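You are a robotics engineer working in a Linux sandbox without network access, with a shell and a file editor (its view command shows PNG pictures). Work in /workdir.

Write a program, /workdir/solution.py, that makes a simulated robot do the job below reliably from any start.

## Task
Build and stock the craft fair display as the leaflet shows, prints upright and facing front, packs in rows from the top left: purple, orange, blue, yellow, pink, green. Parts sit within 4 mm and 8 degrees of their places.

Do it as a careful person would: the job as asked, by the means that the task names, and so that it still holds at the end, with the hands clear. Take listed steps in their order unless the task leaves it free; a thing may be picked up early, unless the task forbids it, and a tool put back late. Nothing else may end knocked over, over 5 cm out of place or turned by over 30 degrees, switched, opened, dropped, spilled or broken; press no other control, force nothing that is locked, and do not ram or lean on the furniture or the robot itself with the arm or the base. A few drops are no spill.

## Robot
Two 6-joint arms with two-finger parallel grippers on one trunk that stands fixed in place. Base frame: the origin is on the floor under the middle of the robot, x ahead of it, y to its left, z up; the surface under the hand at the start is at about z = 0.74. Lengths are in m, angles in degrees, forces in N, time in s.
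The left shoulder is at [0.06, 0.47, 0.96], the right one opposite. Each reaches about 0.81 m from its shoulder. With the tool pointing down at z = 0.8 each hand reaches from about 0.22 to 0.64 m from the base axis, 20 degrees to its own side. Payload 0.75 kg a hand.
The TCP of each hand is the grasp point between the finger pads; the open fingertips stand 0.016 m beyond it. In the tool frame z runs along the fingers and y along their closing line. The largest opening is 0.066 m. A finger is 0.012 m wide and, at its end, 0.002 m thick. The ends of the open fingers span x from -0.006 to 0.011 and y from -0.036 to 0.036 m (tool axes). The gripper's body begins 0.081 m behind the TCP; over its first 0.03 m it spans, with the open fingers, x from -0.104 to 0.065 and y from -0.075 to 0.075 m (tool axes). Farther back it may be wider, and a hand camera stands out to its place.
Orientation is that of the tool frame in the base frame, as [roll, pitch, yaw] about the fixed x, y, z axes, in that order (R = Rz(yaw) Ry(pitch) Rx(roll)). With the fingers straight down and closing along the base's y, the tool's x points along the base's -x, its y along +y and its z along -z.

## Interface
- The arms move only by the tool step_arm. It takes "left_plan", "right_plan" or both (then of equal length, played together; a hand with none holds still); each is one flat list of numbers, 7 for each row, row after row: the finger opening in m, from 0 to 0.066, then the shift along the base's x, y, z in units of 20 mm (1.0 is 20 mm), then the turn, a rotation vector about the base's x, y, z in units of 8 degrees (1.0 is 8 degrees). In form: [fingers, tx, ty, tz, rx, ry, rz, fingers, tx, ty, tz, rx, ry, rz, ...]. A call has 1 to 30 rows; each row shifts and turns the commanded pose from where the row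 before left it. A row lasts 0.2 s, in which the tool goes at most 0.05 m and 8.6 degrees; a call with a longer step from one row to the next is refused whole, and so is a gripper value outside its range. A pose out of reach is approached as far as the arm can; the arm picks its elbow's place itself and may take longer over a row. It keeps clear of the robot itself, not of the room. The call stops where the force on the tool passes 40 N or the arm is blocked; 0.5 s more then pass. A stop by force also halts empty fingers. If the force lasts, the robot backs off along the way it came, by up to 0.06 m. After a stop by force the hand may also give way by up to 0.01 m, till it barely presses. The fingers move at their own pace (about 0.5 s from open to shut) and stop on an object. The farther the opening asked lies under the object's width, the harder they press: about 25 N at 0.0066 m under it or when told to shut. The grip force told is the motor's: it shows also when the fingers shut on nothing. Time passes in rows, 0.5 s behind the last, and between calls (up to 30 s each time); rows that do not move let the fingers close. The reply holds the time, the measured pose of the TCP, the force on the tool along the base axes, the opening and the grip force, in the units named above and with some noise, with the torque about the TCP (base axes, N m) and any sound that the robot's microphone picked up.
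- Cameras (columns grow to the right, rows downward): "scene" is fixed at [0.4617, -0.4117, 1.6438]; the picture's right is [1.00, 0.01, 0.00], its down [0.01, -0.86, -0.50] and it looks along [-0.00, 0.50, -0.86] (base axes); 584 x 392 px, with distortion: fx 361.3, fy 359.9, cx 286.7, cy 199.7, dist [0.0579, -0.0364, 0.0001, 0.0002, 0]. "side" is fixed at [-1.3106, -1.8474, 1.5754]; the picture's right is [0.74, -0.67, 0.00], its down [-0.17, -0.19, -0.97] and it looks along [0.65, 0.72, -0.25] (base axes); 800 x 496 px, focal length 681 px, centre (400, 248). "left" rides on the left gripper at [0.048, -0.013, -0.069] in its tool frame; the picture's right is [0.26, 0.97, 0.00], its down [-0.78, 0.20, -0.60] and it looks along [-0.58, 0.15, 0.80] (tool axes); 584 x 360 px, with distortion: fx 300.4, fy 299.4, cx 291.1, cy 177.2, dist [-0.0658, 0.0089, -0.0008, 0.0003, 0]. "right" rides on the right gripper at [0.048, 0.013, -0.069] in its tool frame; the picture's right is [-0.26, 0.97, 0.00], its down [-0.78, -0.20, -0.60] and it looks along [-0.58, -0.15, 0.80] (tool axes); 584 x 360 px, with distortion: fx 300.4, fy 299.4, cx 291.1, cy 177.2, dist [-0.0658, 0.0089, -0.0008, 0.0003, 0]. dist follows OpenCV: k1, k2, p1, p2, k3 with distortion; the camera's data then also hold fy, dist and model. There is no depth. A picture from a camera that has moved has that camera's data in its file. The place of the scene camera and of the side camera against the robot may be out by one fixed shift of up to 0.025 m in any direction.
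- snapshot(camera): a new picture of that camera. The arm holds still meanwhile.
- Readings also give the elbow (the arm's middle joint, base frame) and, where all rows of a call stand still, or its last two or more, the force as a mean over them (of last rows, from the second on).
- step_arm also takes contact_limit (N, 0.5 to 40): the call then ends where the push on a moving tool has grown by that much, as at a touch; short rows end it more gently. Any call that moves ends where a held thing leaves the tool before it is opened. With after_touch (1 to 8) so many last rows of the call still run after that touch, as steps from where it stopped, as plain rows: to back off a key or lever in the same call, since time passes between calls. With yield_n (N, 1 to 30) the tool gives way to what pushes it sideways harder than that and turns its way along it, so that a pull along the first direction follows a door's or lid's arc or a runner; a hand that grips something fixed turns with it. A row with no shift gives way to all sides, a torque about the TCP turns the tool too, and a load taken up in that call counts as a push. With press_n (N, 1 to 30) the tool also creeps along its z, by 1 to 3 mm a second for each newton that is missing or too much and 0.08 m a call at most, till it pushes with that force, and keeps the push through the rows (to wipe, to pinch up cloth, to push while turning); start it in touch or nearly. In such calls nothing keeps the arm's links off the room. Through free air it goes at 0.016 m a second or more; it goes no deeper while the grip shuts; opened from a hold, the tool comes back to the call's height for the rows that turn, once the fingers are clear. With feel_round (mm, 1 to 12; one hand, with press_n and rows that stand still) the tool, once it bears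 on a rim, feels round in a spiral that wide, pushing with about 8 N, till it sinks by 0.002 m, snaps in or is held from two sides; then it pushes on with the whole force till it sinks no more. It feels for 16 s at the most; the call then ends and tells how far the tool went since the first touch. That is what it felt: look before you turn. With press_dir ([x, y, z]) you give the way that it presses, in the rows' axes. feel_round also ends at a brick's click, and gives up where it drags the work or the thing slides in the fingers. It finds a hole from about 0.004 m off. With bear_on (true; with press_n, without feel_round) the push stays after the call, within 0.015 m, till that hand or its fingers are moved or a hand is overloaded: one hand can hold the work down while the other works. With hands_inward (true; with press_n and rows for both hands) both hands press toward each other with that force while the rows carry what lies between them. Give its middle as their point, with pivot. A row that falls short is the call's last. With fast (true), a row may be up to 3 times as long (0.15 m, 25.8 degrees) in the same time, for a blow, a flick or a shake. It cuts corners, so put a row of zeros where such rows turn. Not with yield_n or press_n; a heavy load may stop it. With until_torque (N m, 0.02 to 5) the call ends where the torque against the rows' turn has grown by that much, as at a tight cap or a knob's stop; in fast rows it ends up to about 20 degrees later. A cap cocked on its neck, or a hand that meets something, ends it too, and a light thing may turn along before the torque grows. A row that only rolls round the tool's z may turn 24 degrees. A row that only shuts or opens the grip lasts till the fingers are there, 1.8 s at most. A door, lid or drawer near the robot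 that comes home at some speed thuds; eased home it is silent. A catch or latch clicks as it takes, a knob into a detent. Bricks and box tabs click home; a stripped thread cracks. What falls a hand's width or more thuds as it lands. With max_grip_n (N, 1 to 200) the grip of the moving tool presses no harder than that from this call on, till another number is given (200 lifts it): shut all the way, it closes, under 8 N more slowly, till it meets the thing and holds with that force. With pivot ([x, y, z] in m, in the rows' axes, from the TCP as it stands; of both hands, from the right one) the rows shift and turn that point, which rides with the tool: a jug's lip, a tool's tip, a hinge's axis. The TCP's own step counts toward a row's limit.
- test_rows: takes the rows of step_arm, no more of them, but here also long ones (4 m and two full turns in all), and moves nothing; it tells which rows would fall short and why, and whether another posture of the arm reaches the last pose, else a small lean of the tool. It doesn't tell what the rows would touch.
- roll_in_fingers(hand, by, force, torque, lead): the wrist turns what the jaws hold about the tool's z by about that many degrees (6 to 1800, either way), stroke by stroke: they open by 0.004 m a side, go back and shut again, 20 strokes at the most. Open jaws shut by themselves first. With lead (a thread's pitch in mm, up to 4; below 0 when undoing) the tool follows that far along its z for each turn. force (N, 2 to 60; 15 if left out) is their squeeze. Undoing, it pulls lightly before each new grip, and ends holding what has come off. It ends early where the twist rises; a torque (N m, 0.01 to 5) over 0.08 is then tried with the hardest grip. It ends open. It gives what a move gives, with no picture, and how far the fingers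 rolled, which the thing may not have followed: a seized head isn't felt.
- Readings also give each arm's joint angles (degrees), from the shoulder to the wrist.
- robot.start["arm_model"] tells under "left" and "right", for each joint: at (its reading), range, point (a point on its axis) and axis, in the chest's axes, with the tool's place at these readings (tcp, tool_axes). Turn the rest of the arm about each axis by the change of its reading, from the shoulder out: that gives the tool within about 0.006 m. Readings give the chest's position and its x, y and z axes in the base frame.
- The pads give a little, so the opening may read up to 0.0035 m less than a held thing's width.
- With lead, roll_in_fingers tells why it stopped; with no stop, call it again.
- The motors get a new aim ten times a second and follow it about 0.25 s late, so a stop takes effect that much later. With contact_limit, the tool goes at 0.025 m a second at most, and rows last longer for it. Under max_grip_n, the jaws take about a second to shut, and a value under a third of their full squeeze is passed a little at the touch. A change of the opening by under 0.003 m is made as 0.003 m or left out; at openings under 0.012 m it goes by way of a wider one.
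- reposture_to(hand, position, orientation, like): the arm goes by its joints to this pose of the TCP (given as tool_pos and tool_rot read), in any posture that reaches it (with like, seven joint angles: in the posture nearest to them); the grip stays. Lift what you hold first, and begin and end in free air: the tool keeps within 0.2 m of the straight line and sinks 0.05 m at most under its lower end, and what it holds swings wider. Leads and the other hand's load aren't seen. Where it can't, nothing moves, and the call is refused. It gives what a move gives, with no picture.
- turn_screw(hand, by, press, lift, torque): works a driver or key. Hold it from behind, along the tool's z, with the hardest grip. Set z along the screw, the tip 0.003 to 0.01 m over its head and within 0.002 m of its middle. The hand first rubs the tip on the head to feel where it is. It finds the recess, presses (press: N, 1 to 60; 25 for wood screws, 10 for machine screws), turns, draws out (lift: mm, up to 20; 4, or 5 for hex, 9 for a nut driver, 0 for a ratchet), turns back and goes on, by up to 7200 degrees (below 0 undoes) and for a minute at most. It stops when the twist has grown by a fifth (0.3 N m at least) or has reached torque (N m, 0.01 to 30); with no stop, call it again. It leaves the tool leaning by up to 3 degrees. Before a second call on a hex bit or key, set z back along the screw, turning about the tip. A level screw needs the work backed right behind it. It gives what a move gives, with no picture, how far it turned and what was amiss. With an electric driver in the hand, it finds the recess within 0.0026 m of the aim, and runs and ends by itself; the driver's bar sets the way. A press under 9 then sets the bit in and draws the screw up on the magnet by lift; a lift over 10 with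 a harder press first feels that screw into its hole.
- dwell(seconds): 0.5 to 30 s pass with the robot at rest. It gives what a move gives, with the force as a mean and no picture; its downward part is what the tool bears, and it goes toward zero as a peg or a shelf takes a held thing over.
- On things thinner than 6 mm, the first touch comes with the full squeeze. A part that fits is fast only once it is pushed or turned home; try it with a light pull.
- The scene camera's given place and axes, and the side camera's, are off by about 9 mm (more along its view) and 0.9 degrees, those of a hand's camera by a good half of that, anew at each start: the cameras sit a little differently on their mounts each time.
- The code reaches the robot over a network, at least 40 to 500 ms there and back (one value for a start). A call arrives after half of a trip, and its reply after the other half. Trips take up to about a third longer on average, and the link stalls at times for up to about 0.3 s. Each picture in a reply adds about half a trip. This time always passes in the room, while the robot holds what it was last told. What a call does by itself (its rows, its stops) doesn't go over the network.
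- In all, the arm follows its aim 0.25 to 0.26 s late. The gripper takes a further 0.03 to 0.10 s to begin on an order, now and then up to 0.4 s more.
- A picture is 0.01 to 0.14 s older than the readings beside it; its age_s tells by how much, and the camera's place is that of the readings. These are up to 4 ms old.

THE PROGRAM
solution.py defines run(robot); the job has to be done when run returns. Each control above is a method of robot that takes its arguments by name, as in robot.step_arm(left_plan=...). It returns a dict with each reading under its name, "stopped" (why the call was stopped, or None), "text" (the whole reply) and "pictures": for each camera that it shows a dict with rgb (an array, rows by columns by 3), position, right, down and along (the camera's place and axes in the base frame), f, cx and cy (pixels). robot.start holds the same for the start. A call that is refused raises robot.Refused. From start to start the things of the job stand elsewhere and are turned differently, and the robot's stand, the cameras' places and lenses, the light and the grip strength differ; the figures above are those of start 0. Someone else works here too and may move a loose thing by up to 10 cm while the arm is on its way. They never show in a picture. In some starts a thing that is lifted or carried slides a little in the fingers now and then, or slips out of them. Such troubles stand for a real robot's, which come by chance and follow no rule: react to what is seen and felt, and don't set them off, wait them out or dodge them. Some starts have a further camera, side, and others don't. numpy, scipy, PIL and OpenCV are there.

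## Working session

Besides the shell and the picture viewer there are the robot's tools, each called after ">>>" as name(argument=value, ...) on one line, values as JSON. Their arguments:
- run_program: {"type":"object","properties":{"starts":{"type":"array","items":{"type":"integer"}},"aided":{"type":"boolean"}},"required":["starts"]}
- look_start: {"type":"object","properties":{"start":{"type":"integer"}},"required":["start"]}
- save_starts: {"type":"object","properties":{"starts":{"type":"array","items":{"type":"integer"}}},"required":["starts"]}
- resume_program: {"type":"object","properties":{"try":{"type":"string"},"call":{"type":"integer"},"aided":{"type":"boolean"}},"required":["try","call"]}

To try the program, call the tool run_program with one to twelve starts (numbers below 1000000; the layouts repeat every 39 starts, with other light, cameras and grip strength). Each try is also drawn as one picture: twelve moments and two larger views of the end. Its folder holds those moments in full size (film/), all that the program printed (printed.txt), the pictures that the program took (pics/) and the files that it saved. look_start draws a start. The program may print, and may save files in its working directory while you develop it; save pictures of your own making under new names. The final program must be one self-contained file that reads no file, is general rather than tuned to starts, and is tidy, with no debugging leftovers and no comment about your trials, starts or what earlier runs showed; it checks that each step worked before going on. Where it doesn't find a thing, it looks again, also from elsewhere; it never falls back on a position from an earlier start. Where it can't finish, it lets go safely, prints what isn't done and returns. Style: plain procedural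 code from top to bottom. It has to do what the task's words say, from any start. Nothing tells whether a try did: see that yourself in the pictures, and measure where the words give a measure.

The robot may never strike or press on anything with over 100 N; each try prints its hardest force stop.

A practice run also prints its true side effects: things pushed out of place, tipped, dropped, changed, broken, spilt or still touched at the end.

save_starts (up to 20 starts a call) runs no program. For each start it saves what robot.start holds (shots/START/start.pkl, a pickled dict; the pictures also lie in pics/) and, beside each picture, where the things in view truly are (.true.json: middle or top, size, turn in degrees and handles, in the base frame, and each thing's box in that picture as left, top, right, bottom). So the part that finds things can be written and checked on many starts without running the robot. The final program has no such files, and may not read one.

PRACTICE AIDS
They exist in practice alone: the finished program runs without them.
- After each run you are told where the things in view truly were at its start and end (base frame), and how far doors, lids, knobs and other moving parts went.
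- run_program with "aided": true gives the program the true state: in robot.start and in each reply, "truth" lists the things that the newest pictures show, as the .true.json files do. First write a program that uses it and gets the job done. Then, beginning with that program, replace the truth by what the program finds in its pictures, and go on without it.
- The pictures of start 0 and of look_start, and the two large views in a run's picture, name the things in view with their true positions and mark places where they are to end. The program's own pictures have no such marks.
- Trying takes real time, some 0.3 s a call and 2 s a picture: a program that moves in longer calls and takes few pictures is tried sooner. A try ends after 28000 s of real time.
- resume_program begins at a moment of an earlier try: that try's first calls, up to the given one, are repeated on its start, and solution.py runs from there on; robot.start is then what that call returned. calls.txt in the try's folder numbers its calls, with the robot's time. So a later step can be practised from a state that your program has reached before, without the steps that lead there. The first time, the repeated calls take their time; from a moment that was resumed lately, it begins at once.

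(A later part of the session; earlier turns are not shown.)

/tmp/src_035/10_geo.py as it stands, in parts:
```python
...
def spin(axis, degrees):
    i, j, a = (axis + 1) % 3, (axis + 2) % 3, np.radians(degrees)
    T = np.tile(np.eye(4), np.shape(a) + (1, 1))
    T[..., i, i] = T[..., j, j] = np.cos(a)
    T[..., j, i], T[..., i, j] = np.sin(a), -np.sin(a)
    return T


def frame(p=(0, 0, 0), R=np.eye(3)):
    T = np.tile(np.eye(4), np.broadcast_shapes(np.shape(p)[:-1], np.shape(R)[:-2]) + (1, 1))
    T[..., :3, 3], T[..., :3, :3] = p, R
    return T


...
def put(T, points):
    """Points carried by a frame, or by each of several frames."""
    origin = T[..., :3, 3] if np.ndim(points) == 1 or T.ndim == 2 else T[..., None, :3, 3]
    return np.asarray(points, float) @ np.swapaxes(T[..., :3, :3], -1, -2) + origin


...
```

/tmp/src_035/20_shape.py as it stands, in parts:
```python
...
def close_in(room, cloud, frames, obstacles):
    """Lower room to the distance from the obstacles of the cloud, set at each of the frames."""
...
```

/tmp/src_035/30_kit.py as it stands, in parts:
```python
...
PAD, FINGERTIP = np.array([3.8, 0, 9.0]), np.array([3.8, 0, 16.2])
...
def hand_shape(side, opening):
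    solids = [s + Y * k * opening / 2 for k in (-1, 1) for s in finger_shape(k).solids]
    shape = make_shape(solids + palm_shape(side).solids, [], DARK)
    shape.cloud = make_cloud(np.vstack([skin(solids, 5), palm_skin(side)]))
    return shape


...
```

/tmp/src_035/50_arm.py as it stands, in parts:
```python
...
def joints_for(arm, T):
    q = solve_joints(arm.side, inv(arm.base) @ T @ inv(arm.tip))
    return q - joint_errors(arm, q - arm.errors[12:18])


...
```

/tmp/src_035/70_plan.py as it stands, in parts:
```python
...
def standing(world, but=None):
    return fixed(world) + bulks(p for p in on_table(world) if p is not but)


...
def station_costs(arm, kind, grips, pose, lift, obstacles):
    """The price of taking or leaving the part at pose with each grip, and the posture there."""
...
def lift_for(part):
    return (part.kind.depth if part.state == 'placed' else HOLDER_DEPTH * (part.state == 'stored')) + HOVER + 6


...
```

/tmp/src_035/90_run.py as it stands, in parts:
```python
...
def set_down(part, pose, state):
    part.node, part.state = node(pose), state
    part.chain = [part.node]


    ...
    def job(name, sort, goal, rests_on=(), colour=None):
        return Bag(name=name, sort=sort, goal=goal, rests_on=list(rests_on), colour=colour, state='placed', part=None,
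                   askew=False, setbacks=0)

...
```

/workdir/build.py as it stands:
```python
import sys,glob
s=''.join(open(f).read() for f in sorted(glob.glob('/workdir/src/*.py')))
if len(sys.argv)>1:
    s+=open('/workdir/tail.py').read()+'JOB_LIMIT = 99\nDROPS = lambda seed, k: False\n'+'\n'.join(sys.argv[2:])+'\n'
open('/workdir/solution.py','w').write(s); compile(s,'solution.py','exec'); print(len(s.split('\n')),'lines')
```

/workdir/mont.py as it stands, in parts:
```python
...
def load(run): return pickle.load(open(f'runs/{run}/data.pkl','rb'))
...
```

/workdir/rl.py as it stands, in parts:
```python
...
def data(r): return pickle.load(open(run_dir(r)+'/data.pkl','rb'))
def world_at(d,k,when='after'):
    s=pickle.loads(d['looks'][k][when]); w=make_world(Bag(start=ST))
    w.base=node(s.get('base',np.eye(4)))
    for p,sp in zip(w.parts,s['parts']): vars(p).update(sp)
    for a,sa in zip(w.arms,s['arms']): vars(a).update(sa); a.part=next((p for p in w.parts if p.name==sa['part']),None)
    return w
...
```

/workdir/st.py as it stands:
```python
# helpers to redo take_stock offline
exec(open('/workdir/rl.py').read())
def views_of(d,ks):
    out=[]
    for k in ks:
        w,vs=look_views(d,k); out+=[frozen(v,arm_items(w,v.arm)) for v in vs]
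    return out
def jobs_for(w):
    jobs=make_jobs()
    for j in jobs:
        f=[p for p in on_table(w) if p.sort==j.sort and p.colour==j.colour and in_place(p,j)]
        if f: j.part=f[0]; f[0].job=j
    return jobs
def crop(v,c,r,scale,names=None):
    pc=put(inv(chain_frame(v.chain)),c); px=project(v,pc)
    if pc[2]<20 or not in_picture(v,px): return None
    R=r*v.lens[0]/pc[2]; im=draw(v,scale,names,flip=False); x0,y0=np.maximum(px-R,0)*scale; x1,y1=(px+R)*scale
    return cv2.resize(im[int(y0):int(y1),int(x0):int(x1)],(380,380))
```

```bash
cd /workdir && python build.py dev 'JOB_LIMIT=6' && cat > g15.py <<'EOF'
exec(open('st.py').read())
np.set_printoptions(precision=1,suppress=True,linewidth=200)
d=data('034_start147')
for k in range(len(d['looks'])):
    w=world_at(d,k)
    if sum(p.state=='placed' for p in w.parts)==5: break
jobs=jobs_for(w); job=next(j for j in jobs if not j.part); p=next(p for p in w.parts if p.name=='sign')
pose=frame((114,316,9.7))@spin(1,114.8)@frame((0,0,-32)); set_down(p,pose,'loose'); print(job.name,put(pose,np.array([[0,0,0],[0,0,64.]])))
g=p.kind.makeshifts[0]; arm=w.arms[0]; T=pose@g.T; q=joints_for(arm,T); obs=standing(w,p)
room=np.full(len(T),14.); close_in(room,hand_shape(arm.side,66).cloud,T,obs)
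c,_=station_costs(arm,p.kind,g,pose,lift_for(p),obs)
for i in np.argsort(-q[:,2])[:400]:
    if T[i,2,2]<0 and q[i,2]>12: print(put(g.T[i],PAD),T[i,:3,2].round(2),q[i],'room %.1f'%room[i],c[i])
EOF
OMP_NUM_THREADS=1 python g15.py | head -24
```

```text
2615 lines
sign [[ 85.  316.   23.1]
 [143.  316.   -3.7]]
```

>>> run_program(starts=[167,168])

```text
start 167: the program ran to its end; ended at 386 s after 184 calls; force stops 0; side effects: none; picture: runs/036_start167/film.png
truly, at the start (base frame, m): stepped side middle [0.511, -0.149, 0.831], turned -90.0 degrees; stepped side middle [0.511, -0.197, 0.831], turned -90.0 degrees; slotted shelf middle [0.326, 0.423, 0.759], turned 55.0 degrees; slotted shelf middle [0.321, 0.138, 0.759], turned -81.0 degrees; slotted shelf middle [0.534, 0.429, 0.759], turned 88.0 degrees; navy sign middle [0.58, 0.366, 0.782], turned -90.0 degrees; pink sticker pack middle [0.57, -0.259, 0.781], turned -90.0 degrees; green sticker pack middle [0.38, -0.337, 0.781], turned -90.0 degrees; blue sticker pack middle [0.57, -0.337, 0.781], turned -90.0 degrees; yellow sticker pack middle [0.475, -0.259, 0.781], turned -90.0 degrees; purple sticker pack middle [0.38, -0.259, 0.781], turned -90.0 degrees; orange sticker pack middle [0.475, -0.337, 0.781], turned -90.0 degrees; price tag middle [0.365, 0.186, 0.78], turned -90.0 degrees; purple tester spray middle [0.324, -0.126, 0.799], turned -109.0 degrees; display board middle [0.465, 0.056, 0.752], turned -90.0 degrees; display base middle [0.495, 0.056, 0.755], turned -90.0 degrees
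truly, at the end (base frame, m): stepped side middle [0.495, -0.029, 0.831], turned -90.0 degrees; stepped side middle [0.495, 0.141, 0.831], turned -90.0 degrees; slotted shelf middle [0.447, 0.055, 0.78], turned 90.0 degrees; slotted shelf middle [0.485, 0.055, 0.804], turned 90.0 degrees; slotted shelf middle [0.523, 0.055, 0.828], turned 90.0 degrees; navy sign middle [0.555, 0.056, 0.908], turned -90.0 degrees; pink sticker pack middle [0.57, -0.259, 0.781], turned -90.0 degrees; green sticker pack middle [0.38, -0.337, 0.781], turned -90.0 degrees; blue sticker pack middle [0.57, -0.337, 0.781], turned -90.0 degrees; yellow sticker pack middle [0.475, -0.259, 0.781], turned -90.0 degrees; purple sticker pack middle [0.38, -0.259, 0.781], turned -90.0 degrees; orange sticker pack middle [0.475, -0.337, 0.781], turned -90.0 degrees; price tag middle [0.365, 0.186, 0.78], turned -90.0 degrees; purple tester spray middle [0.324, -0.126, 0.799], turned -109.0 degrees; display base middle [0.495, 0.056, 0.755], turned -90.0 degrees; display board middle [0.465, 0.056, 0.752], turned -90.0 degrees
enough
sim 384 s, real 799 s, cpu 82 s, from 12:32:38, calls 184, done 6

start 168: the program ran to its end; ended at 310 s after 167 calls; force stops 0; side effects: none; picture: runs/036_start168/film.png
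truly, at the start (base frame, m): stepped side middle [0.511, -0.149, 0.831], turned -90.0 degrees; stepped side middle [0.511, -0.197, 0.831], turned -90.0 degrees; slotted shelf middle [0.544, 0.398, 0.759], turned -89.0 degrees; slotted shelf middle [0.435, 0.368, 0.759], turned -90.0 degrees; slotted shelf middle [0.333, 0.372, 0.759], turned -85.0 degrees; navy sign middle [0.58, 0.366, 0.782], turned -90.0 degrees; pink sticker pack middle [0.57, -0.259, 0.781], turned -90.0 degrees; green sticker pack middle [0.38, -0.337, 0.781], turned -90.0 degrees; blue sticker pack middle [0.57, -0.337, 0.781], turned -90.0 degrees; yellow sticker pack middle [0.475, -0.259, 0.781], turned -90.0 degrees; purple sticker pack middle [0.38, -0.259, 0.781], turned -90.0 degrees; orange sticker pack middle [0.475, -0.337, 0.781], turned -90.0 degrees; price tag middle [0.365, 0.186, 0.78], turned -90.0 degrees; purple tester spray middle [0.317, -0.329, 0.799], turned 50.0 degrees; display base middle [0.495, 0.056, 0.755], turned -90.0 degrees; display board middle [0.465, 0.056, 0.752], turned -90.0 degrees
truly, at the end (base frame, m): stepped side middle [0.496, 0.141, 0.831], turned -90.0 degrees; stepped side middle [0.496, -0.029, 0.831], turned -90.0 degrees; slotted shelf middle [0.524, 0.057, 0.828], turned -90.0 degrees; slotted shelf middle [0.447, 0.056, 0.78], turned -90.0 degrees; slotted shelf middle [0.485, 0.056, 0.804], turned -90.0 degrees; navy sign middle [0.555, 0.055, 0.908], turned -90.0 degrees; pink sticker pack middle [0.57, -0.259, 0.781], turned -90.0 degrees; green sticker pack middle [0.38, -0.337, 0.781], turned -90.0 degrees; blue sticker pack middle [0.57, -0.337, 0.781], turned -90.0 degrees; yellow sticker pack middle [0.475, -0.259, 0.781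], turned -90.0 degrees; purple sticker pack middle [0.38, -0.259, 0.781], turned -90.0 degrees; orange sticker pack middle [0.475, -0.337, 0.781], turned -90.0 degrees; price tag middle [0.365, 0.186, 0.78], turned -90.0 degrees; purple tester spray middle [0.317, -0.329, 0.799], turned 50.0 degrees; display base middle [0.495, 0.056, 0.755], turned -90.0 degrees; display board middle [0.465, 0.056, 0.752], turned -90.0 degrees
enough
sim 310 s, real 680 s, cpu 80 s, from 12:32:42, calls 167, done 6
```

```bash
cd /workdir && cp /tmp/final_035.py solution.py; ls runs/035_start167/film; ls runs/035_start167/pics | grep png | sed -n 13,20p; sed -n '/PICK_UP side/,+12p' runs/036_start167/log.txt | head -14 | cut -c1-175; python - <<'EOF'
import cv2,glob,numpy as np
P=sorted(glob.glob('/workdir/runs/035_start167/pics/*right.png')); n=[int(p.split('/')[-1][:3]) for p in P]; print(n[:12])
F=sorted(glob.glob('/workdir/runs/035_start167/film/*')); 
k=[p for p,i in zip(P,n) if 19<i<30][:1]
ims=[cv2.imread(p)[::-1,::-1] for p in k]+[cv2.resize(cv2.imread(F[2]),(556,360))]
cv2.imwrite('/workdir/v/m.png',np.hstack(ims))
EOF
```

```text
00_0s.png
01_20s.png
02_75s.png
03_117s.png
04_186s.png
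05_232s.png
06_304s.png
07_382s.png
08_473s.png
09_624s.png
10_773s.png
11_927s.png
016_right.png
019_left.png
020_right.png
023_left.png
024_right.png
028_right.png
040_left.png
041_right.png
  31.6 PICK_UP side 2 right cost 15.6 lean0 sink0 w6 p[-26   0  42] a[ 0.87  0.   -0.5 ] c[0.5  0.   0.87] real 100
  71.9     play n20 r 39 at [-114.2 -249.2  100. ] miss [ 2.1  4.2 -0.9] dq [ 0.33  1.19 -0.79 -0.95  1.21  1.61] w 17.9 F [ 0.2 -0.3  3. ]
  71.9   look#7 n21 0.5s known 0.95/544 r [ 1.3  0.8  0.8 -0.2  0.1 -0.2]
  71.9        side 2 stored 1.00/15 at [  15.  -253.1    3.     0.3   -0.1   -0.1] moved [ 0.  -0.1  0.   0.3 -0.1 -0.1]
  71.9        spray loose 0.00/0 at [-168.5 -174.5    0.1   -0.    -0.7   73.9] moved [0. 0. 0. 0. 0. 0.]
  75.7     play n22 r 8 at [ -42.7 -251.9   62.3] miss [1.4 1.4 2.7] dq [ 0.14  0.03 -0.31  0.02  0.62  0.17] w 17.9 F [-2.5 -2.6  2. ]
  76.9     play n23 r 1 at [ -43.3 -252.6   60.4] miss [0.9 0.6 0.7] dq [ 0.04  0.05 -0.31  0.43  0.09 -0.21] w 17.9 F [0.7 1.6 2. ]
  78.8     play n24 r 4 at [ -20.4 -252.1   46.7] miss [0.4 1.2 0.5] dq [ 0.06  0.03 -0.17  0.02 -0.01  0.05] w 17.9 F [-2.2 -3.1  2.6]
  80.0     play n25 r 1 at [ -20.7 -252.2   44.7] miss [ 0.1  1.  -1.5] dq [ 0.06  0.29 -0.2  -0.14 -0.01 -0.02] w 17.9 F [1.2 1.  2.5]
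  81.7     play n26 r 2 at [ -20.7 -253.3   44.3] miss [-0.  -1.1 -0.4] dq [-0.1   0.    0.16 -0.2   0.04  0.05] w 5.1 F [0.4 1.2 2.2]
  83.7     play n27 r 5 at [ -19.4 -255.7   82.5] miss [ 1.2 -2.4  2.2] dq [-0.4  -0.45  0.31 -0.37 -0.22  0.11] w 5.1 F [ 3.   3.4 -6.3]
  83.7 HAND_OVER lean0 sink0 w6 p[10  0 66] a[ 0.  0. -1.] c[-1.  0. -0.] at [-121.   -1.  117.   -5.    2.   13.] real 175
  93.1     play n29 l 35 at [-106.2   17.7  254.4] miss [-2.7  1.9  2.1] dq [-0.03 -0.81  0.97  0.28 -0.14  0.05] w 66.0 F [-3.3  2.  -0.3]
 132.4 PICK_UP side 1 right cost 3.4 lean0 sink0 w6 p[10  0 66] a[ 0.5   0.   -0.87] c[0.87 0.   0.5 ] real 315
[0, 3, 7, 12, 16, 20, 24, 28, 41, 44, 59, 61]
```

View /workdir/v/m.png

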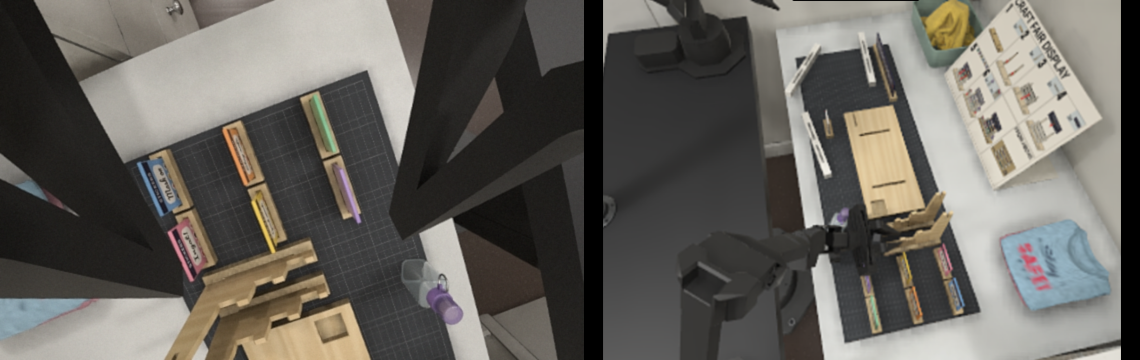

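```bash
cd /workdir && cat > solution.py <<'EOF'
import cv2
def run(robot):
    print(robot.start['text'][:900])
    for c in ('right', 'scene'):
        cv2.imwrite(c + '_now.png', robot.snapshot(camera=c)['pictures'][c]['rgb'][..., ::-1])
EOF
sed -n 20,31p runs/035_start167/calls.txt | cut -c1-200
```

```text
20 69.7 s step_arm
21 71.3 s step_arm
22 71.7 s snapshot
23 75.0 s step_arm
24 76.7 s step_arm
25 78.2 s step_arm
26 79.6 s step_arm
27 81.6 s step_arm
28 83.1 s step_arm
29 84.9 s step_arm
30 91.0 s step_arm
31 91.3 s snapshot
```

>>> resume_program(try="035_start167", call=27)

```text
start 167: the program ran to its end; ended at 83 s after 2 calls; force stops 1, the hardest at 40 N; side effects: stand cheek1 is still touched; stand board is still touched; picture: runs/037_start167/film.png
truly, at the start (base frame, m): stepped side middle [0.511, -0.149, 0.831], turned -90.0 degrees; stepped side middle [0.511, -0.197, 0.831], turned -90.0 degrees; slotted shelf middle [0.326, 0.423, 0.759], turned 55.0 degrees; slotted shelf middle [0.321, 0.138, 0.759], turned -81.0 degrees; slotted shelf middle [0.534, 0.429, 0.759], turned 88.0 degrees; navy sign middle [0.58, 0.366, 0.782], turned -90.0 degrees; pink sticker pack middle [0.57, -0.259, 0.781], turned -90.0 degrees; green sticker pack middle [0.38, -0.337, 0.781], turned -90.0 degrees; blue sticker pack middle [0.57, -0.337, 0.781], turned -90.0 degrees; yellow sticker pack middle [0.475, -0.259, 0.781], turned -90.0 degrees; purple sticker pack middle [0.38, -0.259, 0.781], turned -90.0 degrees; orange sticker pack middle [0.475, -0.337, 0.781], turned -90.0 degrees; price tag middle [0.365, 0.186, 0.78], turned -90.0 degrees; purple tester spray middle [0.324, -0.126, 0.799], turned -109.0 degrees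; display board middle [0.465, 0.056, 0.752], turned -90.0 degrees; display base middle [0.495, 0.056, 0.755], turned -90.0 degrees
truly, at the end (base frame, m): stepped side middle [0.51, -0.149, 0.831], turned -90.0 degrees; stepped side middle [0.51, -0.184, 0.831], turned -90.0 degrees; slotted shelf middle [0.326, 0.423, 0.759], turned 55.0 degrees; slotted shelf middle [0.321, 0.138, 0.759], turned -81.0 degrees; slotted shelf middle [0.534, 0.429, 0.759], turned 88.0 degrees; navy sign middle [0.58, 0.366, 0.782], turned -90.0 degrees; pink sticker pack middle [0.57, -0.259, 0.781], turned -90.0 degrees; green sticker pack middle [0.38, -0.337, 0.781], turned -90.0 degrees; blue sticker pack middle [0.57, -0.337, 0.781], turned -90.0 degrees; yellow sticker pack middle [0.475, -0.259, 0.781], turned -90.0 degrees; purple sticker pack middle [0.38, -0.259, 0.781], turned -90.0 degrees; orange sticker pack middle [0.475, -0.337, 0.781], turned -90.0 degrees; price tag middle [0.365, 0.186, 0.78], turned -90.0 degrees; purple tester spray middle [0.284, -0.12, 0.757], turned -129.0 degrees; display board middle [0.465, 0.056, 0.752], turned -90.0 degrees; display base middle [0.495, 0.056, 0.755], turned -90.0 degrees
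clock: 81.6
left_tool_pos: [0.3025, 0.3806, 1.0444]
left_tool_rot: [-168.3, -46.7, -52.6]
left_ft_force: [0.6, 0.2, 0.0]
left_moment: [0.02, -0.02, 0.02]
left_width: 0.066
left_grasp_force: 0.1
left_joint angles: [0.4, -46.0, 0.0, 142.3, 36.1, 48.2, 116.9]
left_elbow: [-0.114, 0.471, 1.2109]
right_tool_pos: [0.4523, -0.175, 0.7888]
right_tool_rot: [167.8, -58.6, 17.6]
right_ft_force: [-2.5, -0.7, 4.9]
right_moment: [-0.11, 0.97, 0.06]
right_width: 0.0186
right_grasp_force: 2.7
right_joint angles: [52.3, 37.7, 0.0, 116.7, -114.2, 45.3, -34.6]
right_elbow: [0.2009, -0.288, 1.1609]
right joints allow a turn about the tool's z of: [210.0, -140.0]
chest position: [-0.0002, 0.0, 0.9599]
chest axes: [[1.0, 0.0, 0.0002], [0.0, 1.0, 0.0], [-0.0002, 0.0, 1.0]]
stops so far: 1, the hardest at 40 N
stopped in row 5 (right hand): the force on the tool passed its limit at 40 N (the readings are from a
```

```bash
cd /workdir && cp /tmp/final_035.py solution.py; python - <<'EOF'
import cv2,glob,numpy as np
a=cv2.imread('/workdir/runs/035_start167/pics/028_right.png')[::-1,::-1]; b=cv2.imread('/workdir/runs/037_start167/right_now.png')[::-1,::-1]
c=cv2.imread('/workdir/runs/037_start167/scene_now.png'); c=cv2.resize(c[160:392,60:420],(584,376))[:360]
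f=cv2.imread('/workdir/runs/035_start167/film/02_75s.png'); h,w=f.shape[:2]; f=cv2.resize(f[int(h*.42):int(h*.85),int(w*.22):int(w*.67)],(584,360),interpolation=cv2.INTER_CUBIC)
cv2.imwrite('/workdir/v/m.png',np.vstack([np.hstack([a,b]),np.hstack([f,c])]))
EOF
```

```text
(no output)
```

View /workdir/v/m.png

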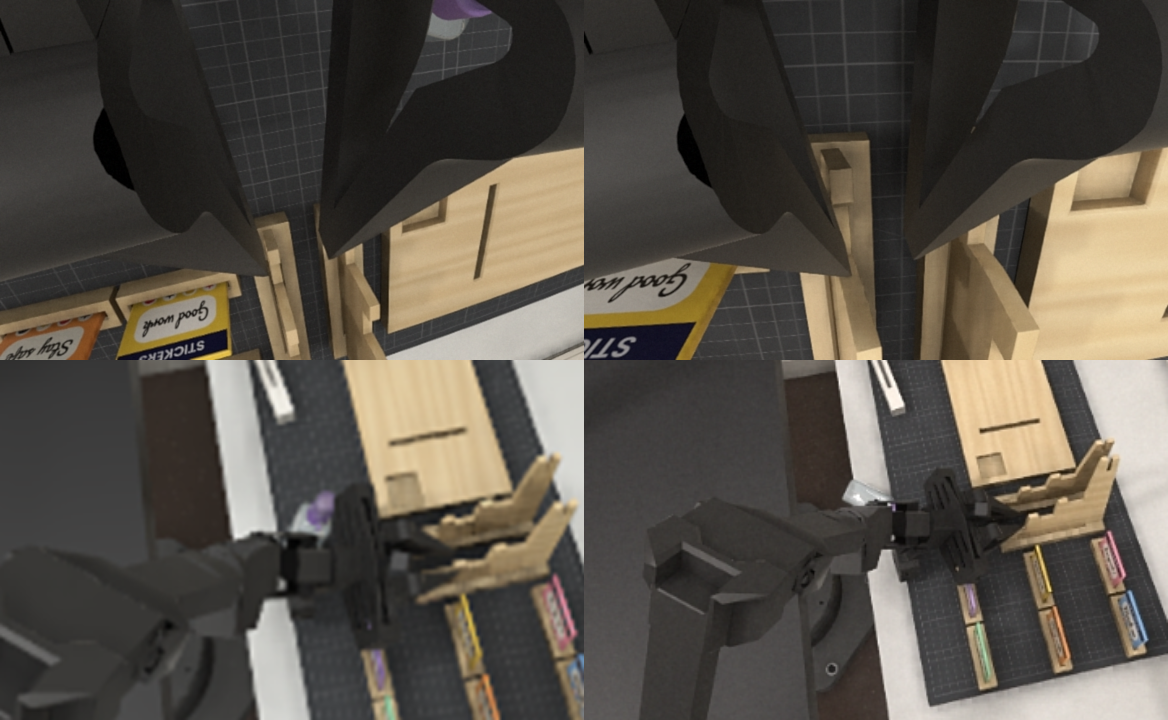

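```bash
cd /workdir; cat > solution.py <<'EOF'
def run(robot):
    print([(k, robot.start[k]) for k in robot.start if k.startswith('right')], robot.start['stopped'])
EOF
python - <<'EOF'
import pickle,sys
sys.path.insert(0,'/workdir')
exec(open('/workdir/rl.py').read().split("if __name__")[0])
d=data('036_start167')
for n in range(19,27):
    name,kw,rep,t=d['calls'][n]
    if name=='step_arm': print(n+1,rep['right_tool_pos'],rep['right_tool_rot'],rep['right_joint angles'])
import json; j=json.load(open('/workdir/runs/035_start167/pics/028_right.json')); print(j.get('position'))
EOF
```

```text
20 [0.3816, -0.1854, 0.8517] [-178.0, -62.3, -1.2] [62.7, 24.0, 0.0, 128.2, -101.2, 52.6, -30.1]
22 [0.4526, -0.187, 0.8132] [-177.6, -61.8, -1.6] [52.2, 34.2, 0.0, 118.8, -112.1, 47.8, -27.3]
23 [0.4521, -0.1878, 0.8112] [-177.9, -61.2, -1.4] [52.2, 34.2, 0.0, 118.9, -111.7, 47.3, -27.6]
24 [0.4751, -0.1873, 0.7975] [-177.9, -61.2, -1.1] [49.3, 37.8, 0.0, 115.0, -114.9, 45.9, -27.1]
25 [0.4748, -0.1874, 0.7955] [-178.5, -61.1, -0.4] [49.3, 38.1, 0.0, 115.0, -115.2, 45.9, -27.1]
26 [0.4748, -0.1885, 0.7951] [-178.8, -61.1, -0.1] [49.2, 38.1, 0.0, 115.1, -115.2, 46.0, -27.1]
27 [0.4762, -0.1913, 0.8337] [-178.7, -61.2, -0.3] [48.8, 31.5, 0.0, 116.7, -111.2, 43.9, -33.4]
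[0.3434, -0.1995, 0.9291]
```

>>> resume_program(try="035_start167", call=23)

```text
start 167: the program ran to its end; ended at 75 s after 0 calls; force stops 0; side effects: stand tester is still touched; picture: runs/038_start167/film.png
truly, at the start (base frame, m): stepped side middle [0.511, -0.149, 0.831], turned -90.0 degrees; stepped side middle [0.511, -0.197, 0.831], turned -90.0 degrees; slotted shelf middle [0.326, 0.423, 0.759], turned 55.0 degrees; slotted shelf middle [0.321, 0.138, 0.759], turned -81.0 degrees; slotted shelf middle [0.534, 0.429, 0.759], turned 88.0 degrees; navy sign middle [0.58, 0.366, 0.782], turned -90.0 degrees; pink sticker pack middle [0.57, -0.259, 0.781], turned -90.0 degrees; green sticker pack middle [0.38, -0.337, 0.781], turned -90.0 degrees; blue sticker pack middle [0.57, -0.337, 0.781], turned -90.0 degrees; yellow sticker pack middle [0.475, -0.259, 0.781], turned -90.0 degrees; purple sticker pack middle [0.38, -0.259, 0.781], turned -90.0 degrees; orange sticker pack middle [0.475, -0.337, 0.781], turned -90.0 degrees; price tag middle [0.365, 0.186, 0.78], turned -90.0 degrees; purple tester spray middle [0.324, -0.126, 0.799], turned -109.0 degrees; display board middle [0.465, 0.056, 0.752], turned -90.0 degrees; display base middle [0.495, 0.056, 0.755], turned -90.0 degrees
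truly, at the end (base frame, m): stepped side middle [0.51, -0.149, 0.831], turned -90.0 degrees; stepped side middle [0.51, -0.197, 0.831], turned -90.0 degrees; slotted shelf middle [0.326, 0.423, 0.759], turned 55.0 degrees; slotted shelf middle [0.321, 0.138, 0.759], turned -81.0 degrees; slotted shelf middle [0.534, 0.429, 0.759], turned 88.0 degrees; navy sign middle [0.58, 0.366, 0.782], turned -90.0 degrees; pink sticker pack middle [0.57, -0.259, 0.781], turned -90.0 degrees; green sticker pack middle [0.38, -0.337, 0.781], turned -90.0 degrees; blue sticker pack middle [0.57, -0.337, 0.781], turned -90.0 degrees; yellow sticker pack middle [0.475, -0.259, 0.781], turned -90.0 degrees; purple sticker pack middle [0.38, -0.259, 0.781], turned -90.0 degrees; orange sticker pack middle [0.475, -0.337, 0.781], turned -90.0 degrees; price tag middle [0.365, 0.186, 0.78], turned -90.0 degrees; purple tester spray middle [0.342, -0.128, 0.802], turned -103.0 degrees; display board middle [0.465, 0.056, 0.752], turned -90.0 degrees; display base middle [0.495, 0.056, 0.755], turned -90.0 degrees
[('right_tool_pos', [0.4603, -0.1887, 0.8203]), ('right_tool_rot', [-169.2, -62.2, -11.1]), ('right_ft_force', [0.2, -2.7, 11.4]), ('right_moment', [0.66, 0.86, -0.15]), ('right_width', 0.0179), ('right_grasp_force', 0.2), ('right_joint angles', [51.3, 33.6, 0.0, 118.5, -113.0, 47.8, -23.4]), ('right_elbow', [0.1949, -0.302, 1.1769]), ("right joints allow a turn about the tool's z of", [200.0, -140.0])] None
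```

>>> resume_program(try="035_start167", call=26)

```text
start 167: the program ran to its end; ended at 80 s after 0 calls; force stops 0; side effects: stand tester is still touched; picture: runs/039_start167/film.png
truly, at the start (base frame, m): stepped side middle [0.511, -0.149, 0.831], turned -90.0 degrees; stepped side middle [0.511, -0.197, 0.831], turned -90.0 degrees; slotted shelf middle [0.326, 0.423, 0.759], turned 55.0 degrees; slotted shelf middle [0.321, 0.138, 0.759], turned -81.0 degrees; slotted shelf middle [0.534, 0.429, 0.759], turned 88.0 degrees; navy sign middle [0.58, 0.366, 0.782], turned -90.0 degrees; pink sticker pack middle [0.57, -0.259, 0.781], turned -90.0 degrees; green sticker pack middle [0.38, -0.337, 0.781], turned -90.0 degrees; blue sticker pack middle [0.57, -0.337, 0.781], turned -90.0 degrees; yellow sticker pack middle [0.475, -0.259, 0.781], turned -90.0 degrees; purple sticker pack middle [0.38, -0.259, 0.781], turned -90.0 degrees; orange sticker pack middle [0.475, -0.337, 0.781], turned -90.0 degrees; price tag middle [0.365, 0.186, 0.78], turned -90.0 degrees; purple tester spray middle [0.324, -0.126, 0.799], turned -109.0 degrees; display board middle [0.465, 0.056, 0.752], turned -90.0 degrees; display base middle [0.495, 0.056, 0.755], turned -90.0 degrees
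truly, at the end (base frame, m): stepped side middle [0.51, -0.149, 0.831], turned -90.0 degrees; stepped side middle [0.51, -0.197, 0.831], turned -90.0 degrees; slotted shelf middle [0.326, 0.423, 0.759], turned 55.0 degrees; slotted shelf middle [0.321, 0.138, 0.759], turned -81.0 degrees; slotted shelf middle [0.534, 0.429, 0.759], turned 88.0 degrees; navy sign middle [0.58, 0.366, 0.782], turned -90.0 degrees; pink sticker pack middle [0.57, -0.259, 0.781], turned -90.0 degrees; green sticker pack middle [0.38, -0.337, 0.781], turned -90.0 degrees; blue sticker pack middle [0.57, -0.337, 0.781], turned -90.0 degrees; yellow sticker pack middle [0.475, -0.259, 0.781], turned -90.0 degrees; purple sticker pack middle [0.38, -0.259, 0.781], turned -90.0 degrees; orange sticker pack middle [0.475, -0.337, 0.781], turned -90.0 degrees; price tag middle [0.365, 0.186, 0.78], turned -90.0 degrees; purple tester spray middle [0.34, -0.128, 0.801], turned -105.0 degrees; display board middle [0.465, 0.056, 0.752], turned -90.0 degrees; display base middle [0.495, 0.056, 0.755], turned -90.0 degrees
[('right_tool_pos', [0.4583, -0.1917, 0.8176]), ('right_tool_rot', [-170.0, -61.3, -11.0]), ('right_ft_force', [8.0, -1.4, 21.0]), ('right_moment', [1.72, 2.28, 0.01]), ('right_width', 0.0179), ('right_grasp_force', 0.2), ('right_joint angles', [51.3, 33.5, 0.0, 118.7, -111.6, 47.4, -24.1]), ('right_elbow', [0.1949, -0.302, 1.1769]), ("right joints allow a turn about the tool's z of", [200.0, -140.0])] None
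```

```bash
cd /workdir && python build.py && md5sum solution.py /tmp/final_035.py && wc -l solution.py src/*.py
```

```text
2487 lines
c93ae5548d5fe69861fba391ff1879af  solution.py
c93ae5548d5fe69861fba391ff1879af  /tmp/final_035.py
  2486 solution.py
    90 src/10_geo.py
   174 src/20_shape.py
   235 src/30_kit.py
   242 src/40_fit.py
   218 src/50_arm.py
   486 src/60_look.py
   387 src/70_plan.py
   271 src/80_skill.py
   383 src/90_run.py
  4972 total
```

```bash
cd /workdir && cat src/80_skill.py
```

```text
# ---------------------------------------------------------------- handling

def move(world, touching=()):
    """Play the queued rows. A stop or a lost part is a setback."""
    stopped = play(world, touching)
    for arm in world.arms:
        if arm.part and arm.width < 0.5 * arm.held_width:
            part, arm.grip_width = let_go(arm, 'missing'), None
            raise Setback(f'the {part.name} has slipped out')
    if stopped:
        raise Setback(f'stopped: {stopped}')


def line_up(world, arm, T, miss, tries=4):
    """Correct the tool toward T till miss() is about 1 or less. Tells whether nothing was in the way."""
    for k in range(tries):
        if miss() < 1 + 0.25 * k:
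            break
        was = arm.node.T
        glide(arm, T, 6)
        move(world)
        if k and gap(was, arm.node.T)[0] < 0.15 * (gap(T, arm.node.T)[0] - 3):
            forget_push(arm)
            return False
    return True


def take_hold(arm, part, grip):
    """Note that the part rides on the arm now; the pads have centred it and set it square to them."""
    nominal = inv(grip.T[0] @ frame(PAD))
    slip = to_six(inv(arm.node.T @ frame(PAD)) @ pose_of(part) @ inv(nominal)) * [1, 0, 1, 0, 1, 0]
    part.node, part.state = node(from_six(slip)), 'held'
    part.chain = [arm.node, node(frame(PAD)), part.node, node(nominal)]
    arm.part, arm.held_width = part, arm.width


def let_go(arm, state):
    part, arm.part = arm.part, None
    set_down(part, pose_of(part), state)
    return part


def stand_off(arm, T, width, obstacles, least=BACK):
    """How far behind the grip T the hand is clear, and whether its fingers can open wide there."""
    backs = np.arange(BACK, 115, 12.0)
    q = joints_for(arm, np.array([drawn_back(T, back) for back in backs]))
    narrow, wide = (room_for(arm, q, obstacles, 18, opening) for opening in (opening_for(width), WIDE_OPEN))
    usable = np.cumprod(np.r_[True, (np.isfinite(posture_cost(q)) & (narrow > 2.5))[1:]])
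    k = np.argmax(usable * (100 + narrow + 4 * (wide > 14) - 0.06 * np.abs(backs - least)))
    return backs[k], WIDE_OPEN if wide[k] > 14 else opening_for(width)


def go_empty(world, arm, goal, opening, then=()):
    """Queue a move of an empty hand; its fingers open further only at the end."""
    arm.opening = min(arm.opening, opening)
    travel(world, arm, goal, then)
    arm.opening = opening
    for row in arm.rows[-2:]:
        row[0] = opening / 1000
    pause(arm, 1)


def close_on(world, arm, part, grip):
    """Put the open fingers round the part and shut them; leaning ones rise a little, so that it can roll straight.
    Tells whether they have stopped on it."""
    T, width = pose_of(part) @ grip.lean @ grip.T[0], grip.width[0]
    tips, spare = corners((-5, 10), (0,), (-5, 16)), opening_for(width) - width
    arm.grip_width = width
    set_opening(arm, opening_for(width), 1)
    for aim, step, allowed, tries in [(drawn_back(T, 27), 12, [3, np.clip(spare / 4, 1.2, 2.5), 6], 3),
                                      (T, 8, [2, min(spare / 5, 1.2), 2], 2 + 2 * bool(grip.sink))]:
        def miss():
            return (np.abs((put(arm.node.T, tips) - put(aim, tips)) @ T[:3, :3]) / allowed).max()

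        glide(arm, aim, step)
        move(world)
        if not line_up(world, arm, aim, miss, tries):
            return False
    if grip.sink:
        glide(arm, drawn_back(T, -grip.sink), 3)
        move(world, [arm])
    set_opening(arm, 0, 2)
    move(world, [arm])
    if arm.width > width + 1 and gap(grip.lean, np.eye(4))[1] > 1:
        glide(arm, raised(arm.node.T, 4), 2)
        move(world, [arm])
    return -4 < arm.width - width < 3 and arm.width > 0.8


def back_off(world, arm):
    """Open the fingers and draw them straight back till they are clear."""
    width, other, arm.grip_width = arm.grip_width, other_arm(world, arm), None
    set_opening(arm, opening_for(width), 2)
    move(world, [arm])
    back = stand_off(arm, arm.node.T, width, standing(world) + swept_by(other, [other.q]))[0]
    glide(arm, drawn_back(arm.node.T, back), 12)
    move(world)


def pick_up(world, plan):
    arm, part, grip = plan.arm, plan.part, plan.grip
    T, lift = pose_of(part) @ grip.lean @ grip.T[0], lift_for(part)
    back, opening = stand_off(arm, T, grip.width[0], standing(world), BACK + 12)
    go_empty(world, arm, joints_for(arm, drawn_back(T, back)), opening, [joints_for(arm, T)])
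    move(world)
    nearby = [p for p in on_table(world) if p.state == 'loose' and p is not part
              and distance_to(p.kind.bulk, put(inv(pose_of(p)) @ T, PAD)) < 180]
    was, m = pose_of(part), look(world, [arm], [part] + nearby)
    if not sees(m, part):
        set_down(part, was, part.state)
        if not m or world.effort < 2 * (part.state != 'stored') + 2 * refutes(m, part):
            raise Setback(f'the {part.name} is not seen where it was')
    if world.effort < 2 and any(refutes(m, p) for p in nearby):
        raise Setback('something has been moved')
    cost = station_costs(arm, part.kind, grip, pose_of(part), lift, standing(world, part))[0][0]
    shift, swing = gap(T, pose_of(part) @ grip.lean @ grip.T[0])
    if swing > 30 or (shift + swing / 3 > 1.5 and cost > 3 * plan.cost + 20):
        raise Setback(f'the {part.name} needs another grip')
    if not close_on(world, arm, part, grip):
        raise Setback(f'the grip on the {part.name} has missed')
    take_hold(arm, part, grip)
    glide(arm, raised(arm.node.T, lift), 8)
    move(world)


def hand_over(world, plan):
    giver, taker, part, grip = plan.arm, other_arm(world, plan.arm), plan.part, plan.taken
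    T, meeting = plan.meeting @ grip.T[0], joints_for(giver, plan.meeting @ inv(in_hand(giver)))
    back, opening = stand_off(taker, T, grip.width[0], standing(world) + swept_by(giver, [meeting]), BACK + 24)
    travel(world, giver, meeting, [meeting])
    go_empty(world, taker, joints_for(taker, drawn_back(T, back)), opening)
    move(world)
    if not sees(look(world, [taker, giver], [part]), part):
        raise Setback(f'the {part.name} is not seen in the hand')
    if gap(plan.meeting, pose_of(part))[1] > 30 or hands_room(giver, held_grip(giver), grip)[0] < 2:
        raise Setback(f'the {part.name} has slid too far to be handed over')
    if not close_on(world, taker, part, grip):
        raise Setback(f'the other hand has missed the {part.name}')
    let_go(giver, 'held')
    take_hold(taker, part, grip)
    back_off(world, giver)


def aim_of(job):
    """The job's goal, shifted as far as what it rests on stands off its own place."""
    shifts = [np.zeros(3)] * (not job.rests_on)
    for under in job.rests_on:
        point, half = job.goal[:3, 3].copy(), under.part.kind.shape.half[1]
        point[1] = np.clip(point[1], *around(under.goal[1, 3], half))
        shifts.append(put(pose_of(under.part) @ inv(under.goal), point) - point)
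    return frame(np.mean(shifts, 0) * [1, 1, 0]) @ job.goal


def way_round(part, goal):
    """Of the part's equal ways round, the pose that is nearest to the goal."""
    return min((pose_of(part) @ spin(2, t) for t in part.kind.turns), key=lambda T: gap(T, goal)[1])


def in_place(part, job):
    points, T = np.vstack([part.kind.seat, part.kind.shape.centre]), way_round(part, job.goal)
    return length(put(T, points) - put(job.goal, points)).max() < 3.8 and gap(T, job.goal)[1] < 7


def watch_post(world, watcher, points, others, frontal):
    """A posture from which an empty hand's camera sees the points; with frontal, from the front if it can."""
    for (steep, wide), (near, far) in itertools.product([(50, 45)] * frontal + [(80, 126)], [(130, 230), (230, 380)]):
        q = find_view(world, watcher, points, near, far, others, (15, steep), heading=(-wide, wide))
        if q is not None:
            return q
    raise Setback('no place to look from')


def put_in(world, arm, job, way):
    """Lower the held part into its place while the other hand watches, let go, and look how it sits."""
    part, kind, watcher = arm.part, arm.part.kind, other_arm(world, arm)
    supports = [under.part for under in job.rests_on]
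    gates = [0] if job.state == 'loose' else kind.gates

    def tool_for(height):
        return raised(aim_of(job), height) @ spin(2, way) @ inv(in_hand(arm))

    def observe(touching=()):
        was, m = pose_of(part), look(world, [watcher, arm], [part] + supports, touching=touching)
        if gap(was, pose_of(part))[1] > 30:
            raise Setback(f'the {part.name} is held another way round')
        if not touching and any(refutes(m, p) for p in supports):
            raise Setback(f'what the {part.name} is to rest on is not in its place')
        if not touching and not stretch_for(arm, np.array([tool_for(0), tool_for(gates[0] + HOVER)]))[1].all():
            raise Setback(f'the {part.name} has slid too far for the arm to reach its place')
        return sees(m, part, 0.55)

    def miss():
        return put(pose_of(part) @ spin(2, -way), kind.seat) - put(aim_of(job), kind.seat)

    def lower(T, touching=()):
        glide(arm, T, 4)
        move(world, touching)

    def come_down():
        """Line the part up on its way down to the first gate. Tells whether nothing was in its way."""
        for height, step, allowed in ((HOVER, 10, 1.6), (11, 4, 2), (5, 4, 0.9)):
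            glide(arm, tool_for(gates[0] + height), step)
            move(world)
            if not line_up(world, arm, tool_for(gates[0] + height - 1), lambda: np.abs(miss()[:, :2]).max() / allowed, 3):
                return False
        return True

    def pass_gate(gate):
        nudge = np.zeros(3)
        for radius in (0, 0, 1.5, 0, 2.5):
            T = frame(nudge) @ tool_for(max(gate - 7, -2.5))
            if radius:
                add_rows(arm, joints_for(arm, frame(radius * turn(Z, np.arange(1, 9) * 60.0) @ X) @ T))
            lower(T, [arm])
            if miss()[:, 2].mean() < max(gate - 4, 1.8):
                return True
            nudge = np.clip(nudge - 0.8 * miss().mean(0) * [1, 1, 0], -3, 3)
        return False

    def seated(lenient):
        """Whether the part is down; with lenient, a bar that is well into its notches is left to settle."""
        aside, high = np.abs(miss()[:, :2]).max(), miss()[:, 2]
        return ((aside < 4.5 and high.max() < max(gates[-1] - 4, 2.2))
                or (lenient and len(gates) > 1 and aside < 2 and high.mean() < gates[-1] - 0.5))

    above = tool_for(gates[0] + HOVER)
    poses = [stand_by(arm, above, standing(world)), above, tool_for(0), drawn_back(tool_for(0), BACK)]
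    stops = list(joints_for(arm, np.array(poses)))
    points = put(raised(job.goal, gates[0] + 4), np.vstack([kind.seat, kind.shape.centre]))
    post = watch_post(world, watcher, points, swept_by(arm, stops), part.sort in PRINTED and len(part.ways) > 1)
    travel(world, arm, stops[0], stops, post)
    go_empty(world, watcher, post, WIDE_OPEN)
    move(world)
    for attempt in range(4):
        if not observe():
            raise Setback(f'the {part.name} is not seen in the hand')
        if come_down() and all(pass_gate(gate) for gate in gates) and miss()[:, 2].mean() > 1.8:
            lower(tool_for(-2), [arm])
        if observe([arm]) and seated(attempt > 0):
            break
        forget_push(arm)
        glide(arm, raised(arm.node.T, gates[0] + HOVER + 6 - miss()[:, 2].min()), 8)
        move(world)
    else:
        raise Setback(f'the {part.name} does not go in')
    if miss()[:, 2].min() > 2.5:
        lower(tool_for(-1), [arm])
    let_go(arm, job.state)
    set_down(part, way_round(part, job.goal), job.state)
    back_off(world, arm)
    m = look(world, [watcher, arm], [part] + supports)
    if job.state != 'loose' and not (sees(m, part, 0.55) and in_place(part, job)):
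        raise Setback(f'the {part.name} does not sit right')


def get_clear(world):
    """After a setback: take open fingers off what they are round, and lift what is held clear of the rest."""
    for arm in world.arms:
        arm.rows, arm.plan = [], [arm.q]
    for arm in world.arms:
        if arm.grip_width and not arm.part:
            back_off(world, arm)
    for arm in world.arms:
        if arm.part:
            lifts, room = np.arange(0, 70, 6.0), np.full(12, 10.0)
            close_in(room, arm.part.kind.cloud, frame(lifts[:, None] * Z) @ pose_of(arm.part), standing(world))
            if room.argmax():
                glide(arm, raised(arm.node.T, lifts[room.argmax()] + 6), 8)
                move(world)
```

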